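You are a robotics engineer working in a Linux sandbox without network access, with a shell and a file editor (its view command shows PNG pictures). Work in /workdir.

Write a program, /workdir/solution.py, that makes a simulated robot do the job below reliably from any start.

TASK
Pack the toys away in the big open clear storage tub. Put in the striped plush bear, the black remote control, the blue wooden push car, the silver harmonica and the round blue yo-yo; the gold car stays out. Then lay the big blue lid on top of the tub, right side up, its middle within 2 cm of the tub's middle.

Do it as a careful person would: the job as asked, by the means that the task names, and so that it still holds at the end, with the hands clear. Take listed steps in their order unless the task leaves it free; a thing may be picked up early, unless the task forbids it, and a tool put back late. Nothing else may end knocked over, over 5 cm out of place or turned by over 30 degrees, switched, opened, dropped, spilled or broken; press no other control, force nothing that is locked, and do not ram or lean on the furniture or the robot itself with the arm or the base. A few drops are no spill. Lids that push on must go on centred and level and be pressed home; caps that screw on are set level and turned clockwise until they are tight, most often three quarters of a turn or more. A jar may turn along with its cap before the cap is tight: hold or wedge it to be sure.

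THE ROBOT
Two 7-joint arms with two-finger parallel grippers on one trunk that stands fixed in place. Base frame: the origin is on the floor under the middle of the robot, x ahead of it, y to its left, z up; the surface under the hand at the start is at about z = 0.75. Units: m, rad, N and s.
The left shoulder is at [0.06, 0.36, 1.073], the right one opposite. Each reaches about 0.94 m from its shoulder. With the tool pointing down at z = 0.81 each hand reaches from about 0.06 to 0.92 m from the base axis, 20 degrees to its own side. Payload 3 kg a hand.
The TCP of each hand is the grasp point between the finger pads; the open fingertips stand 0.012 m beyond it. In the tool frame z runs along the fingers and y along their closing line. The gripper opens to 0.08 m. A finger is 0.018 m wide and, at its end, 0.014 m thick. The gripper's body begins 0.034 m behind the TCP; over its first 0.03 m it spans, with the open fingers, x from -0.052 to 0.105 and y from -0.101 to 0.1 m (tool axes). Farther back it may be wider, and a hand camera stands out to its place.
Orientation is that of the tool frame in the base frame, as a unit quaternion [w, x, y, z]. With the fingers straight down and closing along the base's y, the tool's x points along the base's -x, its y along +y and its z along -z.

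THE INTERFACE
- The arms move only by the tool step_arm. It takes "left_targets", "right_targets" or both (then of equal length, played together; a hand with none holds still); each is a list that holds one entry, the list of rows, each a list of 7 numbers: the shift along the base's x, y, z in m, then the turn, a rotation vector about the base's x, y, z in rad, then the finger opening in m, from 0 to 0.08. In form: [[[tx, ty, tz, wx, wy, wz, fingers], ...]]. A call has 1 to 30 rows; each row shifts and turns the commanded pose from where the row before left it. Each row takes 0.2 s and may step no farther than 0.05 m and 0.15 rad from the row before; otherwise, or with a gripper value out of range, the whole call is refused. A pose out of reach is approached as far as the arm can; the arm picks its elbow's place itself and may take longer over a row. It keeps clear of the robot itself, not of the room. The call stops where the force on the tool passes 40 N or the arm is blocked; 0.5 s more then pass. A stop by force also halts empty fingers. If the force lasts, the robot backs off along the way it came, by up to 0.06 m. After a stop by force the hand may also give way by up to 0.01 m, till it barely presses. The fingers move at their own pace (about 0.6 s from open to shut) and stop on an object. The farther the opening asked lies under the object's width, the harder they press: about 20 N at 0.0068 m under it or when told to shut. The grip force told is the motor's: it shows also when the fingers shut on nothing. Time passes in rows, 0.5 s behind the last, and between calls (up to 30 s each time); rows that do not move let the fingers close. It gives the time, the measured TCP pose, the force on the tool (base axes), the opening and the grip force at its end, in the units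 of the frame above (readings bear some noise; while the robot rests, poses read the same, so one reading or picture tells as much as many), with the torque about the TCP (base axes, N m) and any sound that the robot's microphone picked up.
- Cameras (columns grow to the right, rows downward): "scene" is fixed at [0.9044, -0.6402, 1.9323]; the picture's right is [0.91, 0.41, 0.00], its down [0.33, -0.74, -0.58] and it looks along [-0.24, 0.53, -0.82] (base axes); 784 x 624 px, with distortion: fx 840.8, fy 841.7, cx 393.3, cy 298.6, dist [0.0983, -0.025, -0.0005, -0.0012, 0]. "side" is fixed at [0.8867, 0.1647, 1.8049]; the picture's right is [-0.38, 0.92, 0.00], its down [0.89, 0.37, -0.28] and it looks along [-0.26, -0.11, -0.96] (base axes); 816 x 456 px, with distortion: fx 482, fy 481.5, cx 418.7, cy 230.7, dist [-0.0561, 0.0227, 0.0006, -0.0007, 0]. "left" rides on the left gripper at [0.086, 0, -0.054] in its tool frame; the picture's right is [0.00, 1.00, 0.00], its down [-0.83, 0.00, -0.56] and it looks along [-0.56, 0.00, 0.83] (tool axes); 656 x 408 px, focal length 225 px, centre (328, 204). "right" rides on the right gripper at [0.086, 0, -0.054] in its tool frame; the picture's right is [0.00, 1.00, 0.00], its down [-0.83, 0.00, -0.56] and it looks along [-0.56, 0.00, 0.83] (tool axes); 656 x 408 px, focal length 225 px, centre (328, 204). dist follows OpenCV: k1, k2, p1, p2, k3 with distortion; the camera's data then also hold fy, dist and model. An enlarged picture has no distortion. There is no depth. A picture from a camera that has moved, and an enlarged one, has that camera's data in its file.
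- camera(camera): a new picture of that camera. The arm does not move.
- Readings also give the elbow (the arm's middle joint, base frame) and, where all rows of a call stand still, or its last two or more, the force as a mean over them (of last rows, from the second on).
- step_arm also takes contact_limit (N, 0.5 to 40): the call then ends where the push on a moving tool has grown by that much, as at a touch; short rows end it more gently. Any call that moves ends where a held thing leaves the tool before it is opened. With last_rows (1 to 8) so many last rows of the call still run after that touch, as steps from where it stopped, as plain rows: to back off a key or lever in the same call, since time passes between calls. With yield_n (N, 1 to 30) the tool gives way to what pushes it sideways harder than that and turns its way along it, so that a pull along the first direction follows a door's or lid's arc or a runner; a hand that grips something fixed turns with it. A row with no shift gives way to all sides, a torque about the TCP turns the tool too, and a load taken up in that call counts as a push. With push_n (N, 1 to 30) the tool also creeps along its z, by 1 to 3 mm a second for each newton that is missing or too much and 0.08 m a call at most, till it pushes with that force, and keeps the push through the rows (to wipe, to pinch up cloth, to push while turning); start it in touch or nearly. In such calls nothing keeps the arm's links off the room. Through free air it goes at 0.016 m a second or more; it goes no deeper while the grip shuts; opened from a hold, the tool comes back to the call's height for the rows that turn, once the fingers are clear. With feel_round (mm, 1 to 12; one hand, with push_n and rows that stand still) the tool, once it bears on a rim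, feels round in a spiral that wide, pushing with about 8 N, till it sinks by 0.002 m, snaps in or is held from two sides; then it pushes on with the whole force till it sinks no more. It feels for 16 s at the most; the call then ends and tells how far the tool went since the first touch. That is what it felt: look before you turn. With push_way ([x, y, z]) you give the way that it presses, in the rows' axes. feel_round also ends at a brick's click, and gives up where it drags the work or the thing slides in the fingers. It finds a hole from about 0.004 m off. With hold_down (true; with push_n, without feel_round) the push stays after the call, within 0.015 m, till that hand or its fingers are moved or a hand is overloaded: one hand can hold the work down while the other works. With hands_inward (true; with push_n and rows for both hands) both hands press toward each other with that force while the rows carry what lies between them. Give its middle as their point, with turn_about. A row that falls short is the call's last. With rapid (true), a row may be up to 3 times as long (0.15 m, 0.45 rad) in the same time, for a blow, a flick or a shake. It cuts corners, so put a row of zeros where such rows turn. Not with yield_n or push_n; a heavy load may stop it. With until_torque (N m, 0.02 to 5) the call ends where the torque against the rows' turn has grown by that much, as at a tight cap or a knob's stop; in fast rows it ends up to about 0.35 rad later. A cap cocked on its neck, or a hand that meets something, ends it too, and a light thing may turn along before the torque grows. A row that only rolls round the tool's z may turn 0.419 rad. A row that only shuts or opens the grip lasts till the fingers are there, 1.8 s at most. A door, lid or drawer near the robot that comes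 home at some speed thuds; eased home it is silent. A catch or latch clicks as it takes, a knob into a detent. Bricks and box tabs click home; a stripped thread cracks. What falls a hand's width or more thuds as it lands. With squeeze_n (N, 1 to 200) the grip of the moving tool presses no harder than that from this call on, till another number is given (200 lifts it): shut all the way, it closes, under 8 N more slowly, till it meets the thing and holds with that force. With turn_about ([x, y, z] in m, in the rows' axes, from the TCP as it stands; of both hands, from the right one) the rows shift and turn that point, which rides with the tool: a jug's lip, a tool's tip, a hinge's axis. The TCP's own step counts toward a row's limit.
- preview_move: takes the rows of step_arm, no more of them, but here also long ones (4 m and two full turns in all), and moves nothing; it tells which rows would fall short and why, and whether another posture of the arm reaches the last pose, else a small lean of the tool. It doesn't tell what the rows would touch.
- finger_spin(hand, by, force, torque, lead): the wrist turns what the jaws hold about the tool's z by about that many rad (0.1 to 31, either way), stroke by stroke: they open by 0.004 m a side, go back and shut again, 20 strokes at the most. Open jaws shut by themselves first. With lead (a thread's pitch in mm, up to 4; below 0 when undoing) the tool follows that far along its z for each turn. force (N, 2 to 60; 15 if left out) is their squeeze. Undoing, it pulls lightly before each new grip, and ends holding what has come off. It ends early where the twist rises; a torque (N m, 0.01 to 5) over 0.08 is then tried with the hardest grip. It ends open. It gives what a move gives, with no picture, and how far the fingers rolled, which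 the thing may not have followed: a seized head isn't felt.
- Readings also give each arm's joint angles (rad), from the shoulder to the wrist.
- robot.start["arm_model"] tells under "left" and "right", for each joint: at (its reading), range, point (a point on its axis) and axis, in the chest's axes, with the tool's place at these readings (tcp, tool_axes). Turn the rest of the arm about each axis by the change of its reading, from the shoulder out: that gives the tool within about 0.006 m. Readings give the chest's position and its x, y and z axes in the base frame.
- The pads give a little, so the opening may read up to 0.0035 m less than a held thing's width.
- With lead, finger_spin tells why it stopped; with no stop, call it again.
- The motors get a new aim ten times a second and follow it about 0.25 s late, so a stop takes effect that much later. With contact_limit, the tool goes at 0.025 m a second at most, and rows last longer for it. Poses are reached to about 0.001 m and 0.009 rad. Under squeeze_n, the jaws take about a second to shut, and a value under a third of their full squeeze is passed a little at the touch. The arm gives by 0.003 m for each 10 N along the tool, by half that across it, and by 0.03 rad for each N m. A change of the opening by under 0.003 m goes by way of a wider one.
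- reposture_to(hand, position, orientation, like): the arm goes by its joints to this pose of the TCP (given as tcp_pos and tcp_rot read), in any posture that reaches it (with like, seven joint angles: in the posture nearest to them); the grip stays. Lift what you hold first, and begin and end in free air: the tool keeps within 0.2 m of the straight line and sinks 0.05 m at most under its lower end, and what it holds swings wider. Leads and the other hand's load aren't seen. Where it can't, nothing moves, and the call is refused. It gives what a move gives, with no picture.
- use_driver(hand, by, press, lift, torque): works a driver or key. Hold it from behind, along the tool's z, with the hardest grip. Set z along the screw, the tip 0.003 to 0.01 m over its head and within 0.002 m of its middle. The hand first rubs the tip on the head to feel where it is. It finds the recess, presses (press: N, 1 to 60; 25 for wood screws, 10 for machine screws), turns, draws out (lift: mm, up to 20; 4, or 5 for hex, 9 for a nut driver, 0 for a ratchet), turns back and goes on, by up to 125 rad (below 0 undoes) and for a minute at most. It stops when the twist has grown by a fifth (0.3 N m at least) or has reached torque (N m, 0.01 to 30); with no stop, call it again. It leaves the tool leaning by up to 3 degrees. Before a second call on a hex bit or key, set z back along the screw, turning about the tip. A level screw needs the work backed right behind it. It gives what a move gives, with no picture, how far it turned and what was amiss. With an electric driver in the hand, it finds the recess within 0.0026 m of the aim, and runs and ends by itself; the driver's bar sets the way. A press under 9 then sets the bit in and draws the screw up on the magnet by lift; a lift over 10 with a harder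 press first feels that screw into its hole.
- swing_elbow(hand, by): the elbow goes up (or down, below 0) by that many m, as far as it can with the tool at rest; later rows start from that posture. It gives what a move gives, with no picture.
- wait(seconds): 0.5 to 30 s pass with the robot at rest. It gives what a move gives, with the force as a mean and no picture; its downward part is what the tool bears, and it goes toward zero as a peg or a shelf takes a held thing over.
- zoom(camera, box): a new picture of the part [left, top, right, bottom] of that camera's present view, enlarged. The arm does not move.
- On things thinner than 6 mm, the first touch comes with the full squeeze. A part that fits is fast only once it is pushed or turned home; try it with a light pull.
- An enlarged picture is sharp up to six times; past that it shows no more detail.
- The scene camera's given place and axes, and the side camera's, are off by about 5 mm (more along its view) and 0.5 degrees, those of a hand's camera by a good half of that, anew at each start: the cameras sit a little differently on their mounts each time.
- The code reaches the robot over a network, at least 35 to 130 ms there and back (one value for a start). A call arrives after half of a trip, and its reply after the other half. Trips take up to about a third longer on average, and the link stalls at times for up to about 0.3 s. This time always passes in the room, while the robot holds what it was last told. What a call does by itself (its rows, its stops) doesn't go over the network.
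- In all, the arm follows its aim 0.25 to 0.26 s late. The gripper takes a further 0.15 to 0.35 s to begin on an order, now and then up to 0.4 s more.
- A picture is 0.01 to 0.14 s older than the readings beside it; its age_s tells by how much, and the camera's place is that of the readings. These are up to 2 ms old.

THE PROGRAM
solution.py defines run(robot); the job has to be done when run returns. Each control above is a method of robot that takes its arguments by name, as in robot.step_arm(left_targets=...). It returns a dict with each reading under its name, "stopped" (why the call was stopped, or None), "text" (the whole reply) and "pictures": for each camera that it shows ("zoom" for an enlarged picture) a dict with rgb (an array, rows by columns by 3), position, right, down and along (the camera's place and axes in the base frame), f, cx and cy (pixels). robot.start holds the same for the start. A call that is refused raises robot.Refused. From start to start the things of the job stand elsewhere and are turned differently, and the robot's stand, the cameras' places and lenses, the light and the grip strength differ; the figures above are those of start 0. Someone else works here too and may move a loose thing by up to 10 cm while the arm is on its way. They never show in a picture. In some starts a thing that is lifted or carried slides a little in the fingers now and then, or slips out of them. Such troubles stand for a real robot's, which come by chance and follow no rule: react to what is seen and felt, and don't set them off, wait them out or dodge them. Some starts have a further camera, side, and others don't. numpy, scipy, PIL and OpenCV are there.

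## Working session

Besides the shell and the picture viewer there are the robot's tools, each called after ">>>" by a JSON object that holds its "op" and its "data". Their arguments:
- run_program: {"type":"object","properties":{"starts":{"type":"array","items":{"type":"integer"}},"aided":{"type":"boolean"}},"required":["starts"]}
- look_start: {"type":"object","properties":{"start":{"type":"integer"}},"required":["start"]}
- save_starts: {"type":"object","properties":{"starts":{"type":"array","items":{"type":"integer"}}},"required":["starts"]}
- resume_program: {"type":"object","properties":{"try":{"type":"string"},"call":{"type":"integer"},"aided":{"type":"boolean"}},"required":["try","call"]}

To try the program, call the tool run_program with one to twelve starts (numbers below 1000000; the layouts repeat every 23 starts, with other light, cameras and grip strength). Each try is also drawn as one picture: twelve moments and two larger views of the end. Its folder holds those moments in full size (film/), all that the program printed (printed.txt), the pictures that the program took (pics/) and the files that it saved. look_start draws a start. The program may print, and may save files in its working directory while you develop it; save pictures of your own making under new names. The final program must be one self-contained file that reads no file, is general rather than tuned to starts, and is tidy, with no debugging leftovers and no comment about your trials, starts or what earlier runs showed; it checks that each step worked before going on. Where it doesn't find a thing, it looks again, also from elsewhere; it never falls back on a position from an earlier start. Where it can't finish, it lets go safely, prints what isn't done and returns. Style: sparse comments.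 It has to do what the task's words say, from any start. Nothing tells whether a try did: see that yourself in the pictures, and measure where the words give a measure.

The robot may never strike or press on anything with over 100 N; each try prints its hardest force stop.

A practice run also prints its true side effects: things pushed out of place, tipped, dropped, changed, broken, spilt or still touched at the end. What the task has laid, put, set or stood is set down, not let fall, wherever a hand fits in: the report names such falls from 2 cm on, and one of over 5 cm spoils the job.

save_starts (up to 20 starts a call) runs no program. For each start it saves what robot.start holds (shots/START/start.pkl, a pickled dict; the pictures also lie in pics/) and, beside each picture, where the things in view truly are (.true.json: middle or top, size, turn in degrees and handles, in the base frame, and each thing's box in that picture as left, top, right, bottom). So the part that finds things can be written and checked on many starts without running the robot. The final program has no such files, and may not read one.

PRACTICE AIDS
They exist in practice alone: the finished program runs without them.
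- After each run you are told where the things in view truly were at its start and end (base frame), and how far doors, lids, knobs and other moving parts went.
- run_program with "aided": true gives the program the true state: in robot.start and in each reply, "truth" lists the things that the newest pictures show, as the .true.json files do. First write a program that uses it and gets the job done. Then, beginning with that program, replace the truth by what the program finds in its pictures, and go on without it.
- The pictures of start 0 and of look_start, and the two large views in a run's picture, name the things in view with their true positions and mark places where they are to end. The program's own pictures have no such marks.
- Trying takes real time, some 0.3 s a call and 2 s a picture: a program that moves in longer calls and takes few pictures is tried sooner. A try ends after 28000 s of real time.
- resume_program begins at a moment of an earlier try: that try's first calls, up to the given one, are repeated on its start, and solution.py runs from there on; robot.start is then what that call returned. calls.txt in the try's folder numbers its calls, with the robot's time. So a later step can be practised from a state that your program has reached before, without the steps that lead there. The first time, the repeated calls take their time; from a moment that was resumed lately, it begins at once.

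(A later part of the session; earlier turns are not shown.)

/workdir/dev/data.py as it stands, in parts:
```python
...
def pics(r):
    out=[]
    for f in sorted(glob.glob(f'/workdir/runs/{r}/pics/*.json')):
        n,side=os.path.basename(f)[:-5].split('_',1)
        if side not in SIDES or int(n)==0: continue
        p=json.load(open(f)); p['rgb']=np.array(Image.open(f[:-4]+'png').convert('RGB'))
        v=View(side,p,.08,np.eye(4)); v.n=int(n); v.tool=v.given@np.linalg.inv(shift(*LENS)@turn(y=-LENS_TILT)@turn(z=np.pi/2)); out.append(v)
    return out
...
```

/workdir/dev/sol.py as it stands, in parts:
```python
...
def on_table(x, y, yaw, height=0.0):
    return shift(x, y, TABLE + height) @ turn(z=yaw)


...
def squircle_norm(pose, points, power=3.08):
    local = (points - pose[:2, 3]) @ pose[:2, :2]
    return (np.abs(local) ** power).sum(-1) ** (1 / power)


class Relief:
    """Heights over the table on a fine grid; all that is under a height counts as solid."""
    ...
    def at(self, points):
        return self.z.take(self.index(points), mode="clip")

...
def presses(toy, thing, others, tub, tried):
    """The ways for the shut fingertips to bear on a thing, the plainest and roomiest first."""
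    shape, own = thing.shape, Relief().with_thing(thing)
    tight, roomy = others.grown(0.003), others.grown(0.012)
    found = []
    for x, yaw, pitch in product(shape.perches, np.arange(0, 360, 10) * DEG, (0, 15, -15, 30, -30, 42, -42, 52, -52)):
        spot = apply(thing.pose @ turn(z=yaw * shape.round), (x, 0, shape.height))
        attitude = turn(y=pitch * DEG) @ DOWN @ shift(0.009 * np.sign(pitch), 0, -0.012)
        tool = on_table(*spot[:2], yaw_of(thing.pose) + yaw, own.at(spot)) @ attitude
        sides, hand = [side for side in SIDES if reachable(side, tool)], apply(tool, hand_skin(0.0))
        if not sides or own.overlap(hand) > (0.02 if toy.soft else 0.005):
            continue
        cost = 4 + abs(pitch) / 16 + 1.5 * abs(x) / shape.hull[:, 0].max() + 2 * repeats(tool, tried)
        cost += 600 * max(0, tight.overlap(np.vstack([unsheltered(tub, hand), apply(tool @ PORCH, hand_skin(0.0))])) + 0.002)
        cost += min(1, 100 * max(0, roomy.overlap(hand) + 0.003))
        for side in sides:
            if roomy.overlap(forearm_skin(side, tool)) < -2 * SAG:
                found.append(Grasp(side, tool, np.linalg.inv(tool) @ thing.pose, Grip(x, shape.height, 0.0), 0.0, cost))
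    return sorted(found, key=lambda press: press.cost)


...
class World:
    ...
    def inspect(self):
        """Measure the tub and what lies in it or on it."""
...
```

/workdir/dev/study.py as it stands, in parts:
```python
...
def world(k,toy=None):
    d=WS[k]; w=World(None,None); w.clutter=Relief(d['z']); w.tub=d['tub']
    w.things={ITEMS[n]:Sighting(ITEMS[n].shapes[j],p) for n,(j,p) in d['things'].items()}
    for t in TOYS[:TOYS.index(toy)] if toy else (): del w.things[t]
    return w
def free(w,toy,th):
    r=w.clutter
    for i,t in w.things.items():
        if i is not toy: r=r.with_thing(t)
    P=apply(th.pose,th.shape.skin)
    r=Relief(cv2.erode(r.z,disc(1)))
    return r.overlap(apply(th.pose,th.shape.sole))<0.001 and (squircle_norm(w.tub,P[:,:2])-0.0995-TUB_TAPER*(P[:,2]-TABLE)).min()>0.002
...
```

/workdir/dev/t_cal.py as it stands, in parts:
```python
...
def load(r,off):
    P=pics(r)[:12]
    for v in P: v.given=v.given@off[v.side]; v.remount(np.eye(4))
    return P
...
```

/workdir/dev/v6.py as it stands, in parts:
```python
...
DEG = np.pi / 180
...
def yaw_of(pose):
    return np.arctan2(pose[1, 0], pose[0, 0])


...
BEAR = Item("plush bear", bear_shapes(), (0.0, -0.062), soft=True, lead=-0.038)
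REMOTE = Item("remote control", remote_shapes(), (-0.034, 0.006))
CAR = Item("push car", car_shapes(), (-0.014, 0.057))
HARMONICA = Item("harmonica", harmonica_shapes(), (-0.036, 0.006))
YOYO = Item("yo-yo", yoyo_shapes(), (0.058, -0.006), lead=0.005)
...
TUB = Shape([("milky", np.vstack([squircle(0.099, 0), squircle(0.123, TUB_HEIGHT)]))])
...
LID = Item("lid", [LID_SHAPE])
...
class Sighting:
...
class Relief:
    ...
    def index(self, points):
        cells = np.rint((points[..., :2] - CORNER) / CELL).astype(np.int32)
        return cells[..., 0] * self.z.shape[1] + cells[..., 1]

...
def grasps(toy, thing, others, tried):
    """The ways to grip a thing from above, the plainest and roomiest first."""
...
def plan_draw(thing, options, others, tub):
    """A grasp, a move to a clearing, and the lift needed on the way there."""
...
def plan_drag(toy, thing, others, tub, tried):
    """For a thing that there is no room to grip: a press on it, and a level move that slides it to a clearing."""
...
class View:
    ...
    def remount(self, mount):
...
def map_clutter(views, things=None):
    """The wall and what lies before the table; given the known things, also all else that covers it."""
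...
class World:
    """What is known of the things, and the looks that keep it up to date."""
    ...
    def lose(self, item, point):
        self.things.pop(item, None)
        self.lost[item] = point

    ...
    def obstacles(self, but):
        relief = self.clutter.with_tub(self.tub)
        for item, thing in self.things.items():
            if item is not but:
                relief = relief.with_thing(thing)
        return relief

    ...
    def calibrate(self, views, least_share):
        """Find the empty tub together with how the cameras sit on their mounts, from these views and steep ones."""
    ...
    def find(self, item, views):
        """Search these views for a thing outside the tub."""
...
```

>>> {"op": "resume_program", "data": {"try": "070_start387", "call": 57, "aided": true}}

```text
start 387: the program ran to its end; ended at 144 s after 1 calls; force stops 0; side effects: remote is still touched; picture: runs/072_start387/film.png
truly, at the start (base frame, m): striped plush bear middle [0.609, -0.276, 0.78]; clear storage tub middle [0.454, 0.13, 0.804], turned -90.0 degrees; blue wooden push car middle [0.626, 0.071, 0.785], turned -108.0 degrees; black remote control middle [0.743, -0.233, 0.765], turned -60.0 degrees; yo-yo middle [0.855, -0.012, 0.768], turned 80.0 degrees; harmonica middle [0.622, -0.091, 0.76], turned 54.0 degrees; blue tub lid middle [0.334, -0.19, 0.757], turned -90.0 degrees; rear push car wheels middle [0.638, 0.107, 0.766], turned to 0.0 degrees (shut 0.0, open 360.0); orange forward key middle [0.712, -0.213, 0.767], slid to -0.0 (shut 0.0, open 0.002); black reverse key middle [0.73, -0.238, 0.766], slid to -0.0 (shut 0.0, open 0.002); left car door middle [0.685, -0.398, 0.779], turned to 0.0 degrees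 (shut 0.0, open 60.0); front push car wheels middle [0.614, 0.035, 0.766], turned to 0.0 degrees (shut 0.0, open 360.0); rear axle middle [0.628, -0.432, 0.765], turned to -0.0 degrees (shut 0.0, open 360.0); gold toy car middle [0.68, -0.431, 0.781], turned -89.0 degrees; battery middle [0.56, 0.385, 0.761], turned 3.0 degrees
truly, at the end (base frame, m): striped plush bear middle [0.457, 0.062, 0.786]; clear storage tub middle [0.454, 0.13, 0.804], turned -90.0 degrees; blue wooden push car middle [0.626, 0.071, 0.785], turned -108.0 degrees; black remote control middle [0.491, 0.127, 0.905], turned -177.0 degrees; yo-yo middle [0.855, -0.012, 0.768], turned 80.0 degrees; harmonica middle [0.622, -0.091, 0.76], turned 54.0 degrees; blue tub lid middle [0.334, -0.19, 0.757], turned -90.0 degrees; black reverse key middle [0.493, 0.142, 0.906], slid to -0.0 (shut 0.0, open 0.002); orange forward key middle [0.523, 0.145, 0.902], slid to -0.0 (shut 0.0, open 0.002); rear push car wheels middle [0.638, 0.107, 0.766], turned to 0.0 degrees (shut 0.0, open 360.0); front push car wheels middle [0.614, 0.035, 0.766], turned to 0.0 degrees (shut 0.0, open 360.0); battery middle [0.56, 0.385, 0.761], turned 3.0 degrees; sponge middle [0.55, 0.595, 0.766]; plastic cup middle [0.675, 0.62, 0.8], turned -90.0 degrees; battery middle [0.56, 0.42, 0.761], turned 0.0 degrees; white battery tray middle [0.56, 0.42, 0.757], turned -90.0 degrees
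truly, parts that move: rear push car wheels turns from 0 (shut) to 360 (open) degrees: 0 at the start, 0 to 0 on the way, 0 at the end; orange forward key slides from 0 (shut) to 2 (open) mm: -0 at the start, -0 to -0 on the way, -0 at the end; black reverse key slides from 0 (shut) to 2 (open) mm: -0 at the start, -0 to -0 on the way, -0 at the end; left car door turns from 0 (shut) to 60 (open) degrees: 0 at the start, 0 to 0 on the way, 0 at the end; front push car wheels turns from 0 (shut) to 360 (open) degrees: 0 at the start, 0 to 0 on the way, 0 at the end; rear axle turns from 0 (shut) to 360 (open) degrees: -0 at the start, -0 to -0 on the way, -0 at the end; clear pencil case lid turns from 0 (shut) to 110 (open) degrees: 134.7 at the start, 134.7 to 134.7 on the way, 134.7 at the end; right front wheel turns from 0 (shut) to 360 (open) degrees: 0 at the start, 0 to 0 on the way, 0 at the end
clock: 143.5
left_tcp_pos: [0.521, 0.599, 1.0825]
left_tcp_rot: [-0.001, -0.002, 1.0, 0.0]
left_contact_force: [1.2, 0.7, -0.7]
left_moment: [-0.01, 0.0, 0.0]
left_width: 0.08
left_gripper_force: 0.0
left_joint angles: [-0.182, -0.096, -0.288, 2.145, -0.033, 1.089, -0.45]
left_elbow: [0.1021, 0.3912, 1.3927]
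right_tcp_pos: [0.4694, 0.1269, 0.9136]
right_tcp_rot: [-0.065, -0.03, 0.997, 0.003]
right_contact_force: [-0.9, 0.3, -0.7]
right_moment: [-0.05, 0.03, 0.01]
right_width: 0.0249
right_gripper_force: 27.7
right_joint angles: [0.696, 0.492, 0.171, 1.794, 0.023, 0.946, 0.775]
right_elbow: [0.2204, -0.2111, 1.3131]
right joints allow a turn about the tool's z of: [1.396, -4.887]
chest position: [-0.0001, -0.0, 1.073]
chest axes: [[1.0, 0.0, -0.0001], [0.0, 1.0, 0.0], [0.0001, 0.0, 1.0]]
{'name': 'black remote control', 'centre': [0.491, 0.127, 0.905], 'size': [0.118, 0.03, 0.031], 'yaw': -177.0, 'tilt': 8, 'foot_top_z': [0.881, 0.928]}
{'name': 'black reverse key', 'centre': [0.493, 0.142, 0.906], 'moves': 'slides', 'axis': [0.06, -1.0, -0.03], 'now': -0.0, 'shut_open': [0.0, 0.002]}
{'name': 'orange forward key', 'centre': [0.523, 0.145, 0.902], 'moves': 'slides', 'axis': [0.06, -1.0, -0.03], 'now': -0.0, 'shut_open': [0.0, 0.002]}
```

```bash
cd /workdir; cp dev/v6.py solution.py
```

```text
(no output)
```

```bash
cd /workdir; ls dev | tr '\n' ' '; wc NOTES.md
```

```text
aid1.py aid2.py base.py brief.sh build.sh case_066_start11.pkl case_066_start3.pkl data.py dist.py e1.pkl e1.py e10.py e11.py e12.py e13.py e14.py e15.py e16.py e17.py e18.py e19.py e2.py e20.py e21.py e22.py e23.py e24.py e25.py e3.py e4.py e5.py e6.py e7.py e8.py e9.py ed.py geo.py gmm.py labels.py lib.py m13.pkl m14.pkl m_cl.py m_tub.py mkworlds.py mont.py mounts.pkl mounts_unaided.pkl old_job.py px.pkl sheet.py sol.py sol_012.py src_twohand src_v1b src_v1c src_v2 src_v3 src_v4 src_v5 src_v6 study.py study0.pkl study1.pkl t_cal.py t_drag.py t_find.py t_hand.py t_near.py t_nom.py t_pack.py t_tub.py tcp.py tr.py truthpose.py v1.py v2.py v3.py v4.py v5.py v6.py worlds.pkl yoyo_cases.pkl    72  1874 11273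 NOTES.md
```

```bash
cd /workdir
cd dev; cat study.py | head -60; cat > t_387.py <<'E'
from study import *
P=pics('070_start387'); print(len(P))
import os
names=sorted(n for n in os.listdir('/workdir/runs/070_start387/pics') if n.endswith('png') and ('left' in n or 'right' in n) and not n.startswith('000'))
print(len(names))
V=dict(zip([n[:3] for n in names],P))
w=World(None,None)
w.look_over=lambda p,side:[v for v in P[8:12] if v.side==side]
print(w.calibrate(P[:8],.85))
for v in P: v.remount(w.mounts[v.side])
w.clutter=map_clutter(P[:8])
for it in (LID,BEAR,CAR,YOYO,REMOTE,HARMONICA): w.find(it,P[:8])
w.clutter,w.mapped=map_clutter(P[:8],[*w.things.values(),Sighting(TUB,w.tub)]),True
w.things.pop(BEAR); w.lose(REMOTE,np.zeros(3)); w.find(REMOTE,[V['081'],V['084']])
t=w.things[REMOTE]; print(REMOTE.shapes.index(t.shape),t.middle,yaw_of(t.pose)/DEG,t.score)
o=w.obstacles(REMOTE); g=grasps(REMOTE,t,o,[])
for x in g[:6]: print(x.grip,'%.1f'%x.cost,x.opening,np.round(x.tool[:3,2],2))
d=plan_draw(t,g,o,w.tub); print('draw',d and (d[0].cost,d[0].grip,d[1],d[2]))
d=plan_drag(REMOTE,t,o,w.tub,[]); print('drag',d and (d[0].cost,d[0].grip,d[1],d[0].tool[:3,2]))
pickle.dump((o.z,t.pose,REMOTE.shapes.index(t.shape),w.tub),open('case_387.pkl','wb'))
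E
python3 t_387.py
```

```text
import sys; sys.path.insert(0,'/workdir/dev')
from data import *
cv2.setNumThreads(1)
WS=pickle.load(open('/workdir/dev/worlds.pkl','rb'))
def world(k,toy=None):
    d=WS[k]; w=World(None,None); w.clutter=Relief(d['z']); w.tub=d['tub']
    w.things={ITEMS[n]:Sighting(ITEMS[n].shapes[j],p) for n,(j,p) in d['things'].items()}
    for t in TOYS[:TOYS.index(toy)] if toy else (): del w.things[t]
    return w
def free(w,toy,th):
    r=w.clutter
    for i,t in w.things.items():
        if i is not toy: r=r.with_thing(t)
    P=apply(th.pose,th.shape.skin)
    r=Relief(cv2.erode(r.z,disc(1)))
    return r.overlap(apply(th.pose,th.shape.sole))<0.001 and (squircle_norm(w.tub,P[:,:2])-0.0995-TUB_TAPER*(P[:,2]-TABLE)).min()>0.002
if __name__=='__main__':
  out=[]
  for k in range(int(sys.argv[1]),23,2):
    rng=np.random.default_rng(k)
    for toy in TOYS:
        w=world(k,toy); t0=w.things[toy]; n=0; others=w.obstacles(toy)
        while n<5:
            a,d=rng.uniform(0,2*np.pi),rng.uniform(.05,.1); th=Sighting(t0.shape,shift(d*np.cos(a),d*np.sin(a))@t0.pose)
            if not free(w,toy,th): continue
            n+=1; G=grasps(toy,th,others,[]); tight=others.grown(.002)
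            cl=[tight.overlap(apply(g.tool,hand_skin(g.opening))) for g in G[:60]]
            reach=min(np.linalg.norm(th.pose[:2,3]-s[:2]) for s in SHOULDER.values())
            rec=dict(k=k,toy=toy.name,pose=th.pose,cost=G[0].cost if G else 999,clash=min(cl,default=1),norm=squircle_norm(w.tub,th.pose[:2,3]),reach=reach); out.append(rec)
            if rec['cost']>6: print(k,toy.name,th.pose[:2,3],'cost %.1f clash %.3f norm %.3f reach %.3f'%(rec['cost'],rec['clash'],rec['norm'],reach),flush=True)
  pickle.dump(out,open(f'/workdir/dev/study{sys.argv[1]}.pkl','wb'))
73
73
True
1 [ 0.787 -0.411  0.765] -79.23988768396809 0.7702350320483639
Grip(x=0.046, z=0.022, width=0.024, angle=0.0, y=0.0, risk=2, leeway=0.007) 28.0 0.036000000000000004 [-0.05  0.27 -0.96]
Grip(x=0.046, z=0.022, width=0.024, angle=0.0, y=0.0, risk=2, leeway=0.007) 28.0 0.036000000000000004 [-0.05  0.27 -0.96]
Grip(x=0.046, z=0.022, width=0.024, angle=0.0, y=0.0, risk=2, leeway=0.007) 28.1 0.036000000000000004 [ 0.  0. -1.]
Grip(x=0.046, z=0.022, width=0.024, angle=0.0, y=0.0, risk=2, leeway=0.007) 28.1 0.036000000000000004 [ 0.  0. -1.]
Grip(x=0.046, z=0.022, width=0.024, angle=0.0, y=0.0, risk=2, leeway=0.007) 28.1 0.036000000000000004 [-0.03  0.14 -0.99]
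Grip(x=0.046, z=0.022, width=0.024, angle=0.0, y=0.0, risk=2, leeway=0.007) 28.1 0.036000000000000004 [-0.03  0.14 -0.99]
draw (np.float64(28.02553353952409), Grip(x=0.046, z=0.022, width=0.024, angle=0.0, y=0.0, risk=2, leeway=0.007), array([-0.007,  0.111,  0.   ]), np.float64(0.02923001236884792))
drag (np.float64(4.610169491525424), Grip(x=-0.024, z=np.float64(0.031), width=0.0, angle=0.0, y=0.0, risk=0.0, leeway=0.007), array([0.003, 0.091, 0.   ]), array([ 0.,  0., -1.]))
```

```bash
cd /workdir; sed -n 255,440p src/d_see.py; grep -n "class View" -A62 src/d_see.py | head -90
```

```text
# ---------------------------------------------------------------- finding toys and lid

def back_to_front(shape, eye):
    main = shape.parts[0]

    def nearness(part):
        if part is main or part.colour in GLOSSY.values():
            return (0 if part is main else -2), 0
        gaps = np.r_[part.low - main.high, main.low - part.high]
        facing = np.r_[eye - main.high, main.low - eye][gaps.argmax()]
        return np.sign(facing), -np.linalg.norm((part.low + part.high) / 2 - eye)

    return sorted(shape.parts, key=nearness)


class Patch:
    """The part of a view round a thing, on which its shape is drawn and compared."""

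    def __init__(self, view, thing, surround):
        self.view = view
        pixels = view.project(apply(thing.pose, thing.shape.hull))
        size = np.array(view.clear.shape[::-1])
        low, high = np.clip(pixels.min(0), 0, size), np.clip(pixels.max(0), 0, size)
        margin = min(70, 4 + 0.03 * view.f / view.depth(thing.middle))
        self.corner, end = (np.clip(edge, 0, size).astype(int) for edge in (low - margin, high + margin))
        self.box = np.s_[self.corner[1]:end[1], self.corner[0]:end[0]]
        detail = 400 if thing.shape is LID_SHAPE else 140
        self.size = np.ceil((end - self.corner) * min(1, detail / np.sqrt(np.prod(end - self.corner)))).astype(int)
        self.scale = self.size / (end - self.corner)
        mask = surround.mask(view, thing.middle)
        rim = np.vstack([apply(shift(*step) @ thing.pose, thing.shape.hull) for step in product((-0.006, 0.006), repeat=2)])
        self.whole = sample(mask, view.project(rim)[None]).mean()
        self.clear = self.cut(mask)
        self.colours = sorted({part.colour for part in thing.shape.parts})
        self.maps = [self.cut(view.paints[colour]) for colour in self.colours]
        # The small orange key tells the remote's ends apart, so it counts more.
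        self.evidence = [(6 * share - 2.4 if colour == "orange" else 2 * share - 1) * self.clear
                         for colour, share in zip(self.colours, self.maps)]
        self.area = self.clear[self.draw(thing.shape.parts, thing.pose) > 0].sum() * (view.depth(thing.middle) > 0.03)

    def cut(self, image):
        return cv2.resize(image[self.box], self.size.tolist(), interpolation=cv2.INTER_AREA)

    def draw(self, parts, pose):
        canvas = np.zeros(self.clear.shape, np.uint8)
        inverse = self.view.inverse @ pose
        for part in parts:
            pixels = (self.view.project(part.hull, inverse) - self.corner + 0.5) * self.scale - 0.5
            pixels -= 0.45 * np.sign(pixels - pixels.mean(0))
            fill_hull(canvas, pixels, 1 + self.colours.index(part.colour))
        return canvas

    def order(self, thing):
        return back_to_front(thing.shape, apply(np.linalg.inv(thing.pose), self.view.pose[:3, 3]))

    def support(self, parts, pose):
        canvas = self.draw(parts, pose)
        return sum(float(evidence[canvas == k].sum()) for k, evidence in enumerate(self.evidence, 1))

    def tally(self, thing):
        """Matching and visible pixels within the thing's outline, then the same for a band round it."""
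        canvas = self.draw(self.order(thing), thing.pose)
        width = max(2, 0.1 * np.sqrt(np.count_nonzero(canvas)))
        band = (cv2.dilate(canvas, disc(width + 1)) > 0) & (cv2.dilate(canvas, disc(1)) == 0)
        inside = sum((share * self.clear)[canvas == k].sum() for k, share in enumerate(self.maps, 1))
        shown = np.bincount(canvas.ravel(), minlength=len(self.maps) + 1)[1:] + 1
        outside = np.average(self.maps, 0, shown) * self.clear
        return np.array([inside, self.clear[canvas > 0].sum(), outside[band].sum(), self.clear[band].sum()])


def climb(score, free, steps):
    state = np.zeros(len(free))
    best = score(state)
    for step in steps:
        for _ in range(8):
            start = state
            for move in np.eye(len(free))[free] * step:
                for trial in (state + move, state - move):
                    if (value := score(trial)) > best:
                        state, best = trial, value
                        break
            if state is start:
                break
            if (value := score(2 * state - start)) > best:
                state, best = 2 * state - start, value
    return state, best


STEPS = (0.006, 0.003, 0.0015, 0.0007)
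FLAT = (0.1, 0.1, 0, 0, 0, 0.1)
LOOSE = (0.03, 0.03, 0.02, 0.012, 0.012, 0.03)


class Matcher:
    """Fits shapes to the views round one place."""

    def __init__(self, views, thing, surround=Surround()):
        patches = sorted((Patch(view, thing, surround) for view in views), key=lambda patch: -patch.area * patch.whole)
        self.patches = [patch for patch in patches[:3] if patch.area > 60]
        self.area = sum(patch.area for patch in self.patches) + 100
        self.whole = max((patch.whole for patch in self.patches if patch.area > self.area / 6), default=0)

    def fit(self, thing, slack, frame=None, steps=STEPS):
        """Slack is how freely it shifts along and turns about the frame's axes; turns count 0.05 m to the radian."""
        frame = shift(*thing.middle) @ turn(z=yaw_of(thing.pose)) if frame is None else frame
        local, slack = np.linalg.inv(frame) @ thing.pose, np.array(slack)
        lever = 0.15 if thing.shape is LID_SHAPE else 0.05
        orders = [patch.order(thing) for patch in self.patches]

        def pose_at(state):
            return frame @ shift(*state[:3]) @ turn(*state[3:] / lever) @ local

        def score(state):
            pose = pose_at(state)
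            support = sum(patch.support(parts, pose) for patch, parts in zip(self.patches, orders))
            return support / self.area - 0.02 * np.sum(np.square(state / (slack + 1e-9)))

        state, best = climb(score, slack > 0, steps)
        return Sighting(thing.shape, pose_at(state), best)

    def fit_any(self, item, thing):
        """The best fit over all ways in which the thing may lie level there."""
        level = shift(*thing.middle[:2], thing.bottom) @ turn(z=yaw_of(thing.pose))
        fits = []
        for shape in item.shapes:
            for angle in range(0, shape.period or 1, 60 if thing.shape.round else 180):
                fit = self.fit(Sighting(shape, level @ turn(z=angle * DEG)), FLAT, steps=STEPS[:3])
                fits.append((fit.score + 0.03 * np.isclose(shape.height, item.shapes[0].height), fit))
        return self.fit(max(fits, key=lambda fit: fit[0])[1], FLAT, steps=STEPS[2:])

    def scored(self, thing):
        """The score is near 1 where the thing's colours fill its outline and end there."""
        inside, area, outside, band = sum((patch.tally(thing) for patch in self.patches), np.array([0, 30, 0, 30]))
        return replace(thing, score=inside / area - outside / band)


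def guess_thing(views, shape, surround, allowed, rest):
    """Places where the colours, seen from above, match the shape's outline."""
    height = rest + 0.6 * shape.height
    colours = {part.colour for part in shape.parts} - {*KEYS, *GLOSSY.values()}
    layers, seen = dict.fromkeys(colours, 0), 0.05
    for view in views:
        pixels = from_above(view, height)
        weight = sample(surround.mask(view, view.pose[:3, 3]), pixels) * steepness(view)
        seen = seen + weight
        for colour in colours:
            layers[colour] = layers[colour] + sample(view.paints[colour], pixels) * weight
    reach = np.linalg.norm(shape.hull[:, :2], axis=1).max() + 0.02
    yaws = np.arange(0, shape.period or 1, 15) * DEG
    votes = []
    for yaw in yaws:
        whole = stamp([shape.hull], yaw, reach, True)
        ring = cv2.dilate(whole, disc(4)) - cv2.dilate(whole, disc(2))
        kernels = {colour: stamp([part.hull for part in shape.parts if part.colour == colour], yaw, reach, True)
                   for colour in colours}
        votes.append(sum(spread(layers[colour] / seen, kernel / kernel.sum() - ring / ring.sum()) * np.sqrt(kernel.sum())
                         for colour, kernel in kernels.items()))
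    return [Sighting(shape, shift(z=rest) @ pose) for pose in peaks(np.array(votes) * allowed, yaws, 4, 0.03)]


def find_thing(views, item, surround, allowed, rests):
    """The best match for a thing that lies about level at one of these heights."""
    found = []
    for shape, rest in product(item.shapes, rests):
        for guess in guess_thing(views, shape, surround, allowed, rest):
            matcher = Matcher(views, guess, surround)
            fit = matcher.scored(matcher.fit(guess, FLAT, steps=STEPS[:3]))
            found.append((fit.score * min(1, matcher.whole + 0.15) + 0.1 * (shape is item.shapes[0]), fit))
    if not found:
        return None
    best = max(found, key=lambda fit: fit[0])[1]
    matcher = Matcher(views, best, surround)
    best = matcher.fit_any(item, best)
    loose = best
    for _ in range(3):
        loose = matcher.fit(loose, LOOSE)
    if loose.score > best.score + 0.06 and loose.middle[2] > TABLE + rests[0] + loose.shape.middle[2] + 0.005:
        best = loose
    return replace(best, score=matcher.scored(best).score * min(1, matcher.whole + 0.25))


def lid_outline(view, clear):
    """The directions in a picture in which the lid's edge is in plain view, and how far out it lies in each."""
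    blob = cv2.morphologyEx((view.paints["azure"] * clear > 0.5).astype(np.uint8), cv2.MORPH_OPEN, disc(2))
    contours = cv2.findContours(blob, cv2.RETR_EXTERNAL, cv2.CHAIN_APPROX_SIMPLE)[0]
    edge = max(contours, key=cv2.contourArea, default=np.zeros((1, 1, 2), int))[:, 0]
53:class View:
54-    """A picture from a hand's camera; mount is how that camera sits off its given place."""
55-
56-    def __init__(self, side, picture, opening, mount):
57-        self.side, self.rgb, self.opening, self.f = side, picture["rgb"], opening, picture["f"]
58-        self.centre = np.array([picture["cx"], picture["cy"]]) - 0.5
59-        self.given = shift(*picture["position"])
60-        self.given[:3, :3] = np.column_stack([picture[axis] for axis in ("right", "down", "along")])
61-        self.remount(mount)
62-
63-    def remount(self, mount):
64-        self.pose = self.given @ mount
65-        self.inverse, self.grounds = np.linalg.inv(self.pose), {}
66-        tool = self.given @ np.linalg.inv(shift(*LENS) @ turn(y=-LENS_TILT) @ turn(z=np.pi / 2))
67-        self.clear = np.ones(self.rgb.shape[:2], np.float32)
68-        self.clear[368:] = 0
69-        for s in (-1, 1):
70-            slices = [box_skin((0, s * (self.opening + inner + outer) / 2, z), (0.011, (outer - inner) / 2 + 0.001, 0), 1)
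71-                      for z, inner, outer in FINGER + ((-0.04, 0.008, 0.028),)]
72-            for pair in zip(slices, slices[1:]):
73-                fill_hull(self.clear, self.project(apply(tool, np.vstack(pair))), 0)
74-
75-    def depth(self, points):
76-        return np.maximum(points @ self.inverse[2, :3] + self.inverse[2, 3], 0.005)
77-
78-    def project(self, points, inverse=None):
79-        local = apply(self.inverse if inverse is None else inverse, points)
80-        return self.f * local[..., :2] / np.maximum(local[..., 2:], 0.005) + self.centre
81-
82-    def ground(self, height):
83-        """Where each pixel's ray comes down to this height over the table."""
84-        if height not in self.grounds:
85-            columns, rows = np.meshgrid(*((np.arange(n) - c) / self.f for n, c in zip(self.clear.shape[::-1], self.centre)))
86-            rays = np.dstack([columns, rows, np.ones_like(rows)]) @ self.pose[:3, :3].T
87-            reach = (self.pose[2, 3] - TABLE - height) / np.maximum(-rays[..., 2:], 0.05)
88-            self.grounds[height] = (self.pose[:2, 3] + reach * rays[..., :2]).astype(np.float32)
89-        return self.grounds[height]
90-
91-    @cached_property
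92-    def paleness(self):
93-        return np.log(blur(self.rgb.min(2), 0.6) + 25)
94-
95-    @cached_property
96-    def paints(self):
97-        """For each colour, how likely each pixel is to show it."""
98-        red, green, blue = cv2.split(np.log(blur(self.rgb, 0.8) + 4))
99-        table = (blue - green < -0.7) & (np.abs(red - green - 0.37) < 0.25)
100-        warmth, light = 0.0, 4.3
101-        if table.mean() > 0.03:
102-            warmth, light = float(np.median((red - green)[table])) - 0.32, float(np.percentile(green[table], 85))
103-        features = red - green - warmth, blue - green + 0.7 * warmth, green - (light + 4.3) / 2
104-        odds = {"other": 1.0}
105-        for name, weight, means, spreads in SHADES:
106-            off = sum(np.square((feature - mean) / spread) for feature, mean, spread in zip(features, means, spreads))
107-            odds[name] = odds.get(name, 0) + weight / float(np.prod(spreads)) / np.square(np.square(np.square(1 + off / 13)))
108-        total = sum(odds.values())
109-        return {colour: sum(share * odds[name] for name, share in shades.items()) / total
110-                for colour, shades in PAINTS.items()}
111-
112-
113-def sample(image, pixels):
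114-    return cv2.remap(image, np.clip(pixels, -9, 9999).astype(np.float32), None, cv2.INTER_LINEAR)
115-
```

```bash
cd /workdir; cat dev/e25.py | head -70; cat dev/aid2.py | head -60; cat dev/t_drag.py
```

```text
_pack = Job.pack
SAB = Counter()
def tubgap(tub, th):
    P = apply(th.pose, th.shape.skin)
    return (squircle_norm(tub, P[:, :2]) - 0.0995 - TUB_TAPER * (P[:, 2] - TABLE)).min()
def no_tub(w, toy):
    r = w.clutter
    for i, t in w.things.items():
        if i is not toy and not w.in_tub(t.middle): r = r.with_thing(t)
    return r
def put_at(j, toy, g, pose, drop=0.0):
    g = j.take(toy, g); goal = shift(z=drop) @ pose @ np.linalg.inv(g.held); high = TABLE + 0.14 + g.grip.z
    j.carry(toy, at_height(g.tool, high), at_height(goal, high), shift(z=.04) @ goal, stride=0.03)
    j.arms.feel(g.side, goal); j.let_go(g.opening)
def carrier(opts, pose, near):
    for g in opts:
        tool = pose @ np.linalg.inv(g.held)
        if reachable(g.side, tool, .006) and reachable(g.side, shift(z=.15) @ tool, .003) and near.overlap(apply(tool, hand_skin(g.opening))) < 0 and near.overlap(forearm_skin(g.side, tool)) < -SAG: return g
def by_tub(j, toy, opts, rng):
    w = j.world; sh = w.things[toy].shape; rest = no_tub(w, toy).grown(.004); others = w.obstacles(toy); near = others.grown(.008)
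    for _ in range(60):
        a = yaw_of(w.tub) + rng.integers(4) * np.pi / 2; n = np.array([np.cos(a), np.sin(a), 0]); t = np.cross(UP, n) * rng.choice([-1, 1])
        want = rng.uniform(.001, .012)
        pose = shift(*(.11 * n + rng.uniform(-.03, .03) * t)) @ on_table(*w.tub[:2, 3], a + np.pi / 2 + rng.integers(2) * np.pi + rng.normal() * .08)
        while tubgap(w.tub, Sighting(sh, pose)) < want: pose = shift(*.001 * n) @ pose
        back = .16 * t + .085 * n if toy.soft else .125 * n
        if toy.soft: pose = shift(*pose[:3, 3] + .004 * n) @ turn(z=np.arctan2(back[1], back[0]) + rng.integers(2) * np.pi)
        if max(rest.overlap(apply(shift(*f * back) @ pose, sh.sole)) for f in (0, .33, .66, 1)) > 0.0005: continue
        g = carrier(opts, shift(*back) @ pose, near)
        if not g: continue
        for p in presses(toy, Sighting(sh, pose), others, w.tub, [])[:40]:
            tool = shift(*back) @ p.tool
            if p.cost < 10 and reachable(p.side, tool, .004) and (apply(p.tool, (0, 0, .004)) - pose[:3, 3]) @ unit(-back) < toy.lead and near.overlap(apply(tool, hand_skin(0.0))) < 0 and near.overlap(forearm_skin(p.side, tool)) < -SAG and near.hurdle(apply(tool, hand_skin(0.0)), -back) < .001:
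                log('TEST by tub', toy.name, pose[:2, 3], 'gap', want)
                put_at(j, toy, g, shift(*back) @ pose)
                j.drag(toy, replace(p, tool=tool), -back); j.tried.clear()
                w.lose(toy, w.tub[:3, 3] + .08 * n + (0, 0, .15) if rng.random() < .5 else pose[:3, 3] + .07 * n)
                return True
def on_clutter(j, toy, opts, rng):
    w = j.world; sh = w.things[toy].shape; near = w.obstacles(toy).grown(.004)
    names = [n for n in ('clear pencil case', 'gold toy car', 'white battery tray', 'blue tub lid') if n in TRUTH]
    rng.shuffle(names)
    for name in names:
        c = np.array(TRUTH[name]['centre']); r = {'clear pencil case': (.03, .07), 'gold toy car': (.05, .09), 'white battery tray': (.03, .07), 'blue tub lid': (.1, .14)}[name]
        for _ in range(80):
            a = rng.uniform(0, 2 * np.pi); p = c[:2] + rng.uniform(*r) * np.array([np.cos(a), np.sin(a)])
            if name == 'clear pencil case': p = c[:2] + (-rng.uniform(.035, .07), rng.uniform(-.09, .09))
            if p[0] < .36: continue
            for drop in (.025, .04, .055):
                pose = on_table(*p, rng.uniform(0, 2 * np.pi))
                g = near.overlap(apply(shift(z=drop) @ pose, sh.sole)) < .02 and carrier(opts, shift(z=drop + .015) @ pose, near)
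                if g:
                    log('TEST on', name, toy.name, p, drop); put_at(j, toy, g, pose, drop); j.tried.clear(); return True
def pack(j, toy):
    w = j.world
    if SAB[toy] < 2 and toy not in w.packed():
        rng = np.random.default_rng(int(abs(j.arms.robot.start['right_tcp_pos'][0]) * 1e4) + int(j.arms.robot.start['pictures']['left']['rgb'][:20].sum()) + TOYS.index(toy) + 7 * SAB[toy])
        opts = [g for g in grasps(toy, w.things[toy], w.obstacles(toy), []) if not g.grip.risk and g.cost < 4.5][:40]
        if opts:
            SAB[toy] += 1
            if MODE(j, toy, opts, rng):
                SAB[toy] = 2; j.tries[toy] = j.draws[toy] = 0
                log('TESTED', toy.name); return
    _pack(j, toy)
Job.pack = pack
def state():
    return [(n[-8:], TRUTH[n]['centre']) for n in ('clear storage tub', 'clear pencil case', 'clear pencil case lid', 'gold toy car', 'white battery tray') if n in TRUTH]
_undone = Job.undone


import pickle, time, traceback
np.set_printoptions(precision=3, suppress=True, linewidth=200)
NAMES[LID] = 'blue tub lid'
def fmt(x):
    if isinstance(x, (float, np.floating)): return '%.3f' % x
    if isinstance(x, tuple): return '(' + ' '.join(map(fmt, x)) + ')'
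    return str(x)
LOG = []
def log(*a): LOG.append('[%d/%d] ' % (Spy.n, len(SHOTS)) + ' '.join(map(fmt, a)))
TRUTH, SHOTS = {}, []
WATCH = [*NAMES.values(), 'clear storage tub', 'gold toy car']
class Spy:
    n = 0
    def __init__(s, r): s.r = r; s.start = r.start; s.Refused = r.Refused; s.note(r.start)
    def note(s, o):
        for t in o.get('truth') or ():
            old = TRUTH.get(t['name'])
            if old and t['name'] in WATCH and 'left_width' in o:
                d = np.subtract(t['centre'], old['centre'])
                if np.linalg.norm(d) > 0.004 and (o['left_gripper_force'] < 3 and o['right_gripper_force'] < 3 or t['name'] in WATCH[-2:]): log('   t %.0f %s moved' % (o['clock'], t['name']), d, 'tilt', t.get('tilt'))
            TRUTH[t['name']] = t
        if o.get('stopped') and 'as much as was asked' not in o['stopped']: log('   STOP', o['stopped'][:160])
        return o
    def __getattr__(s, k):
        def f(**a):
            Spy.n += 1
            try: o = s.note(getattr(s.r, k)(**a))
            except s.Refused as e: log('   REFUSED', k, str(e)[:200]); raise
            if k == 'reposture_to': log('   reposture', a['hand'], np.array(a['like']), np.array(o[a['hand'] + '_joint angles']))
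            return o
        return f
def terr(item, th):
    t = TRUTH.get(NAMES[item])
    if not t: return ''
    h = {BEAR: 0.03, CAR: 0.0353}.get(item, th.shape.height / 2) if th.shape is item.shapes[0] else th.shape.height / 2
    e = (apply(th.pose, [0, 0, h]) - t['centre']) * 1000
    dy = wrap(yaw_of(th.pose) - yaw_of(true_pose(t)), th.shape.period * DEG or 1e-6) / DEG
    return '%s%s e%s y%.0f t%.0f/%s s%.2f' % (item.name.split()[-1][:4], item.shapes.index(th.shape) or '', e.round().astype(int), dy, th.tilt / DEG, t.get('tilt'), th.score)
def tuberr(w):
    t = TRUTH.get('clear storage tub')
    return t and 'tub e%s y%.0f' % (((w.tub[:2, 3] - t['centre'][:2]) * 1000).round().astype(int), wrap(yaw_of(w.tub) / DEG - t['yaw'], 90))
def hook(cls, name, after=None, before=None):
    f = getattr(cls, name) if cls else globals()[name]
    def g(*a, **k):
        before and before(*a, **k)
        r = f(*a, **k)
        after and after(r, *a, **k)
        return r
    setattr(cls, name, g) if cls else globals().__setitem__(name, g)
def shot(v, w, side):
    tag = '/'.join(f.name for f in traceback.extract_stack()[-7:-2] if f.name != 'g')
    p = dict(rgb=cv2.imencode('.png', v.rgb)[1], f=v.f, cx=v.centre[0] + .5, cy=v.centre[1] + .5, position=v.given[:3, 3], right=v.given[:3, 0], down=v.given[:3, 1], along=v.given[:3, 2])
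    SHOTS.append(dict(tag=tag, side=side, pic=p, truth=dict(TRUTH), mounts=w.mounts, tub=w.tub, things={i.name: (i.shapes.index(t.shape), t.pose) for i, t in w.things.items()}, lost={i.name: p for i, p in w.lost.items()}, last={k: x for k, x in w.arms.reading.items() if k not in ('pictures', 'truth', 'text')}))
hook(World, 'shoot', shot)
hook(World, 'survey', lambda r, w: log('survey', tuberr(w), *[terr(i, t) for i, t in w.things.items()]))
hook(World, 'inspect', lambda r, w: log('inspect', tuberr(w), *[terr(i, t) for i, t in w.things.items() if w.in_tub(t.middle)]))
hook(World, 'find', lambda r, w, i, v: len(v) < 4 and log('find', terr(i, w.things[i]) if r else 'FAILED'))
hook(World, 'recheck', lambda r, w, i, s: log('  recheck', terr(i, r), 'drift', drift(w.things[i], r)))
from study import *
R=[r for f in (0,1) for r in pickle.load(open(f'/workdir/dev/study{f}.pkl','rb')) if r['cost']>6]
R.sort(key=lambda r:(r['toy'],r['k']))
R.insert(0,dict(k=1,toy='harmonica',pose=on_table(.66,.079,88*DEG),norm=.132,reach=.66))
for r in R[int(sys.argv[1])::2]:
    toy=ITEMS[r['toy']]; w=world(r['k'],toy); th=Sighting(w.things[toy].shape,r['pose']); o=w.obstacles(toy)
    G=grasps(toy,th,o,[]); t=time.time(); d=plan_drag(toy,th,o,w.tub,[])
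    print(r['k'],r['toy'],th.pose[:2,3],'n%.3f r%.3f'%(r['norm'],r['reach']),'grip %.1f'%(G[0].cost if G else 999),'|',d and (gs(d[0]),d[1][:2]),'%.1fs'%(time.time()-t),flush=True)
```

```bash
cd /workdir/dev; cat > t_shove.py <<'E'
from study import *
import sol, inspect
src=inspect.getsource(sol.presses).replace("own.at(spot))","max(own.at(spot), 0.012))"); exec(src,sol.__dict__)
old=[s.perches for s in REMOTE.shapes]
def both(th,o,tub):
    for s,p in zip(REMOTE.shapes,old): s.perches=p
    REMOTE.lead=np.inf; a=sol.plan_drag(REMOTE,th,o,tub,[])
    for s in REMOTE.shapes: s.perches=(-.078,.078)
    REMOTE.lead=-.074; b=sol.plan_drag(REMOTE,th,o,tub,[])
    return a,b
if sys.argv[1]=='0':
    z,pose,j,tub=pickle.load(open('case_387.pkl','rb')); a,b=both(Sighting(REMOTE.shapes[j],pose),Relief(z),tub); print('387',a[0].cost,b and (b[0].cost,b[1]))
N=0; out=[]
for k in range(int(sys.argv[1]),23,2):
    rng=np.random.default_rng(k); w=world(k,REMOTE); t0=w.things[REMOTE]; o=w.obstacles(REMOTE); n=0
    while n<14:
        p=t0.pose[:2,3]+(w.tub[:2,3]-t0.pose[:2,3])*max(0,rng.uniform(-.5,.8))+rng.normal(0,.07,2)
        th=Sighting(REMOTE.shapes[rng.integers(4)],on_table(*p,rng.uniform(0,6.28)))
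        if not free(w,REMOTE,th) or p[0]>.9: continue
        n+=1; N+=1; G=grasps(REMOTE,th,o,[]); c=G[0].cost if G else 999
        if c>8:
            a,b=both(th,o,w.tub); out.append((k,REMOTE.shapes.index(th.shape),th.pose))
            print(k,REMOTE.shapes.index(th.shape),th.pose[:2,3],'n%.3f grip %.0f press %.0f shove %.0f'%(squircle_norm(w.tub,p),c,a[0].cost if a else 999,b[0].cost if b else 999),flush=True)
print('of',N); pickle.dump(out,open(f'/tmp/shove{sys.argv[1]}.pkl','wb'))
E
(timeout 560 python3 t_shove.py 0 > /tmp/c0.txt 2>&1 & timeout 560 python3 t_shove.py 1 > /tmp/c1.txt 2>&1; wait); cat /tmp/c0.txt /tmp/c1.txt
```

```text
387 4.610169491525424 (np.float64(5.983050847457626), array([0.003, 0.091, 0.   ]))
0 0 [0.719 0.161] n0.170 grip 32 press 5 shove 999
0 0 [0.578 0.027] n0.185 grip 30 press 5 shove 10
0 3 [0.623 0.086] n0.134 grip 10 press 8 shove 56
4 3 [0.743 0.107] n0.269 grip 12 press 5 shove 999
6 1 [0.518 0.096] n0.133 grip 48 press 7 shove 9
8 0 [0.47  0.047] n0.179 grip 9 press 5 shove 8
8 3 [ 0.757 -0.274] n0.522 grip 22 press 5 shove 999
10 3 [0.61  0.123] n0.132 grip 33 press 8 shove 10
10 3 [ 0.854 -0.133] n0.481 grip 18 press 6 shove 14
10 0 [0.506 0.067] n0.141 grip 9 press 6 shove 9
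12 3 [0.703 0.26 ] n0.138 grip 44 press 8 shove 999
14 1 [ 0.581 -0.016] n0.218 grip 13 press 5 shove 6
16 1 [ 0.797 -0.285] n0.482 grip 23 press 4 shove 999
16 1 [ 0.797 -0.274] n0.472 grip 22 press 4 shove 999
18 3 [0.587 0.07 ] n0.127 grip 33 press 8 shove 999
18 3 [ 0.779 -0.366] n0.531 grip 24 press 6 shove 17
18 0 [ 0.53  -0.015] n0.133 grip 35 press 6 shove 58
20 1 [0.547 0.006] n0.190 grip 29 press 4 shove 6
20 0 [0.662 0.22 ] n0.177 grip 30 press 5 shove 8
of 168
1 1 [0.668 0.003] n0.173 grip 8 press 5 shove 999
3 0 [0.626 0.082] n0.145 grip 36 press 6 shove 10
5 3 [0.488 0.012] n0.152 grip 60 press 7 shove 8
5 1 [ 0.477 -0.008] n0.173 grip 32 press 5 shove 8
9 3 [0.544 0.018] n0.129 grip 10 press 6 shove 10
9 0 [0.519 0.006] n0.130 grip 56 press 7 shove 10
13 0 [ 0.618 -0.014] n0.152 grip 60 press 6 shove 8
13 0 [0.719 0.057] n0.162 grip 44 press 5 shove 6
13 3 [0.665 0.045] n0.122 grip 33 press 59 shove 999
13 1 [ 0.622 -0.036] n0.174 grip 31 press 5 shove 8
15 1 [0.614 0.074] n0.164 grip 56 press 5 shove 999
17 0 [ 0.644 -0.064] n0.186 grip 28 press 4 shove 6
17 1 [ 0.821 -0.138] n0.358 grip 13 press 4 shove 8
21 0 [ 0.535 -0.016] n0.153 grip 35 press 6 shove 10
21 3 [0.695 0.151] n0.150 grip 11 press 6 shove 999
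of 154
```

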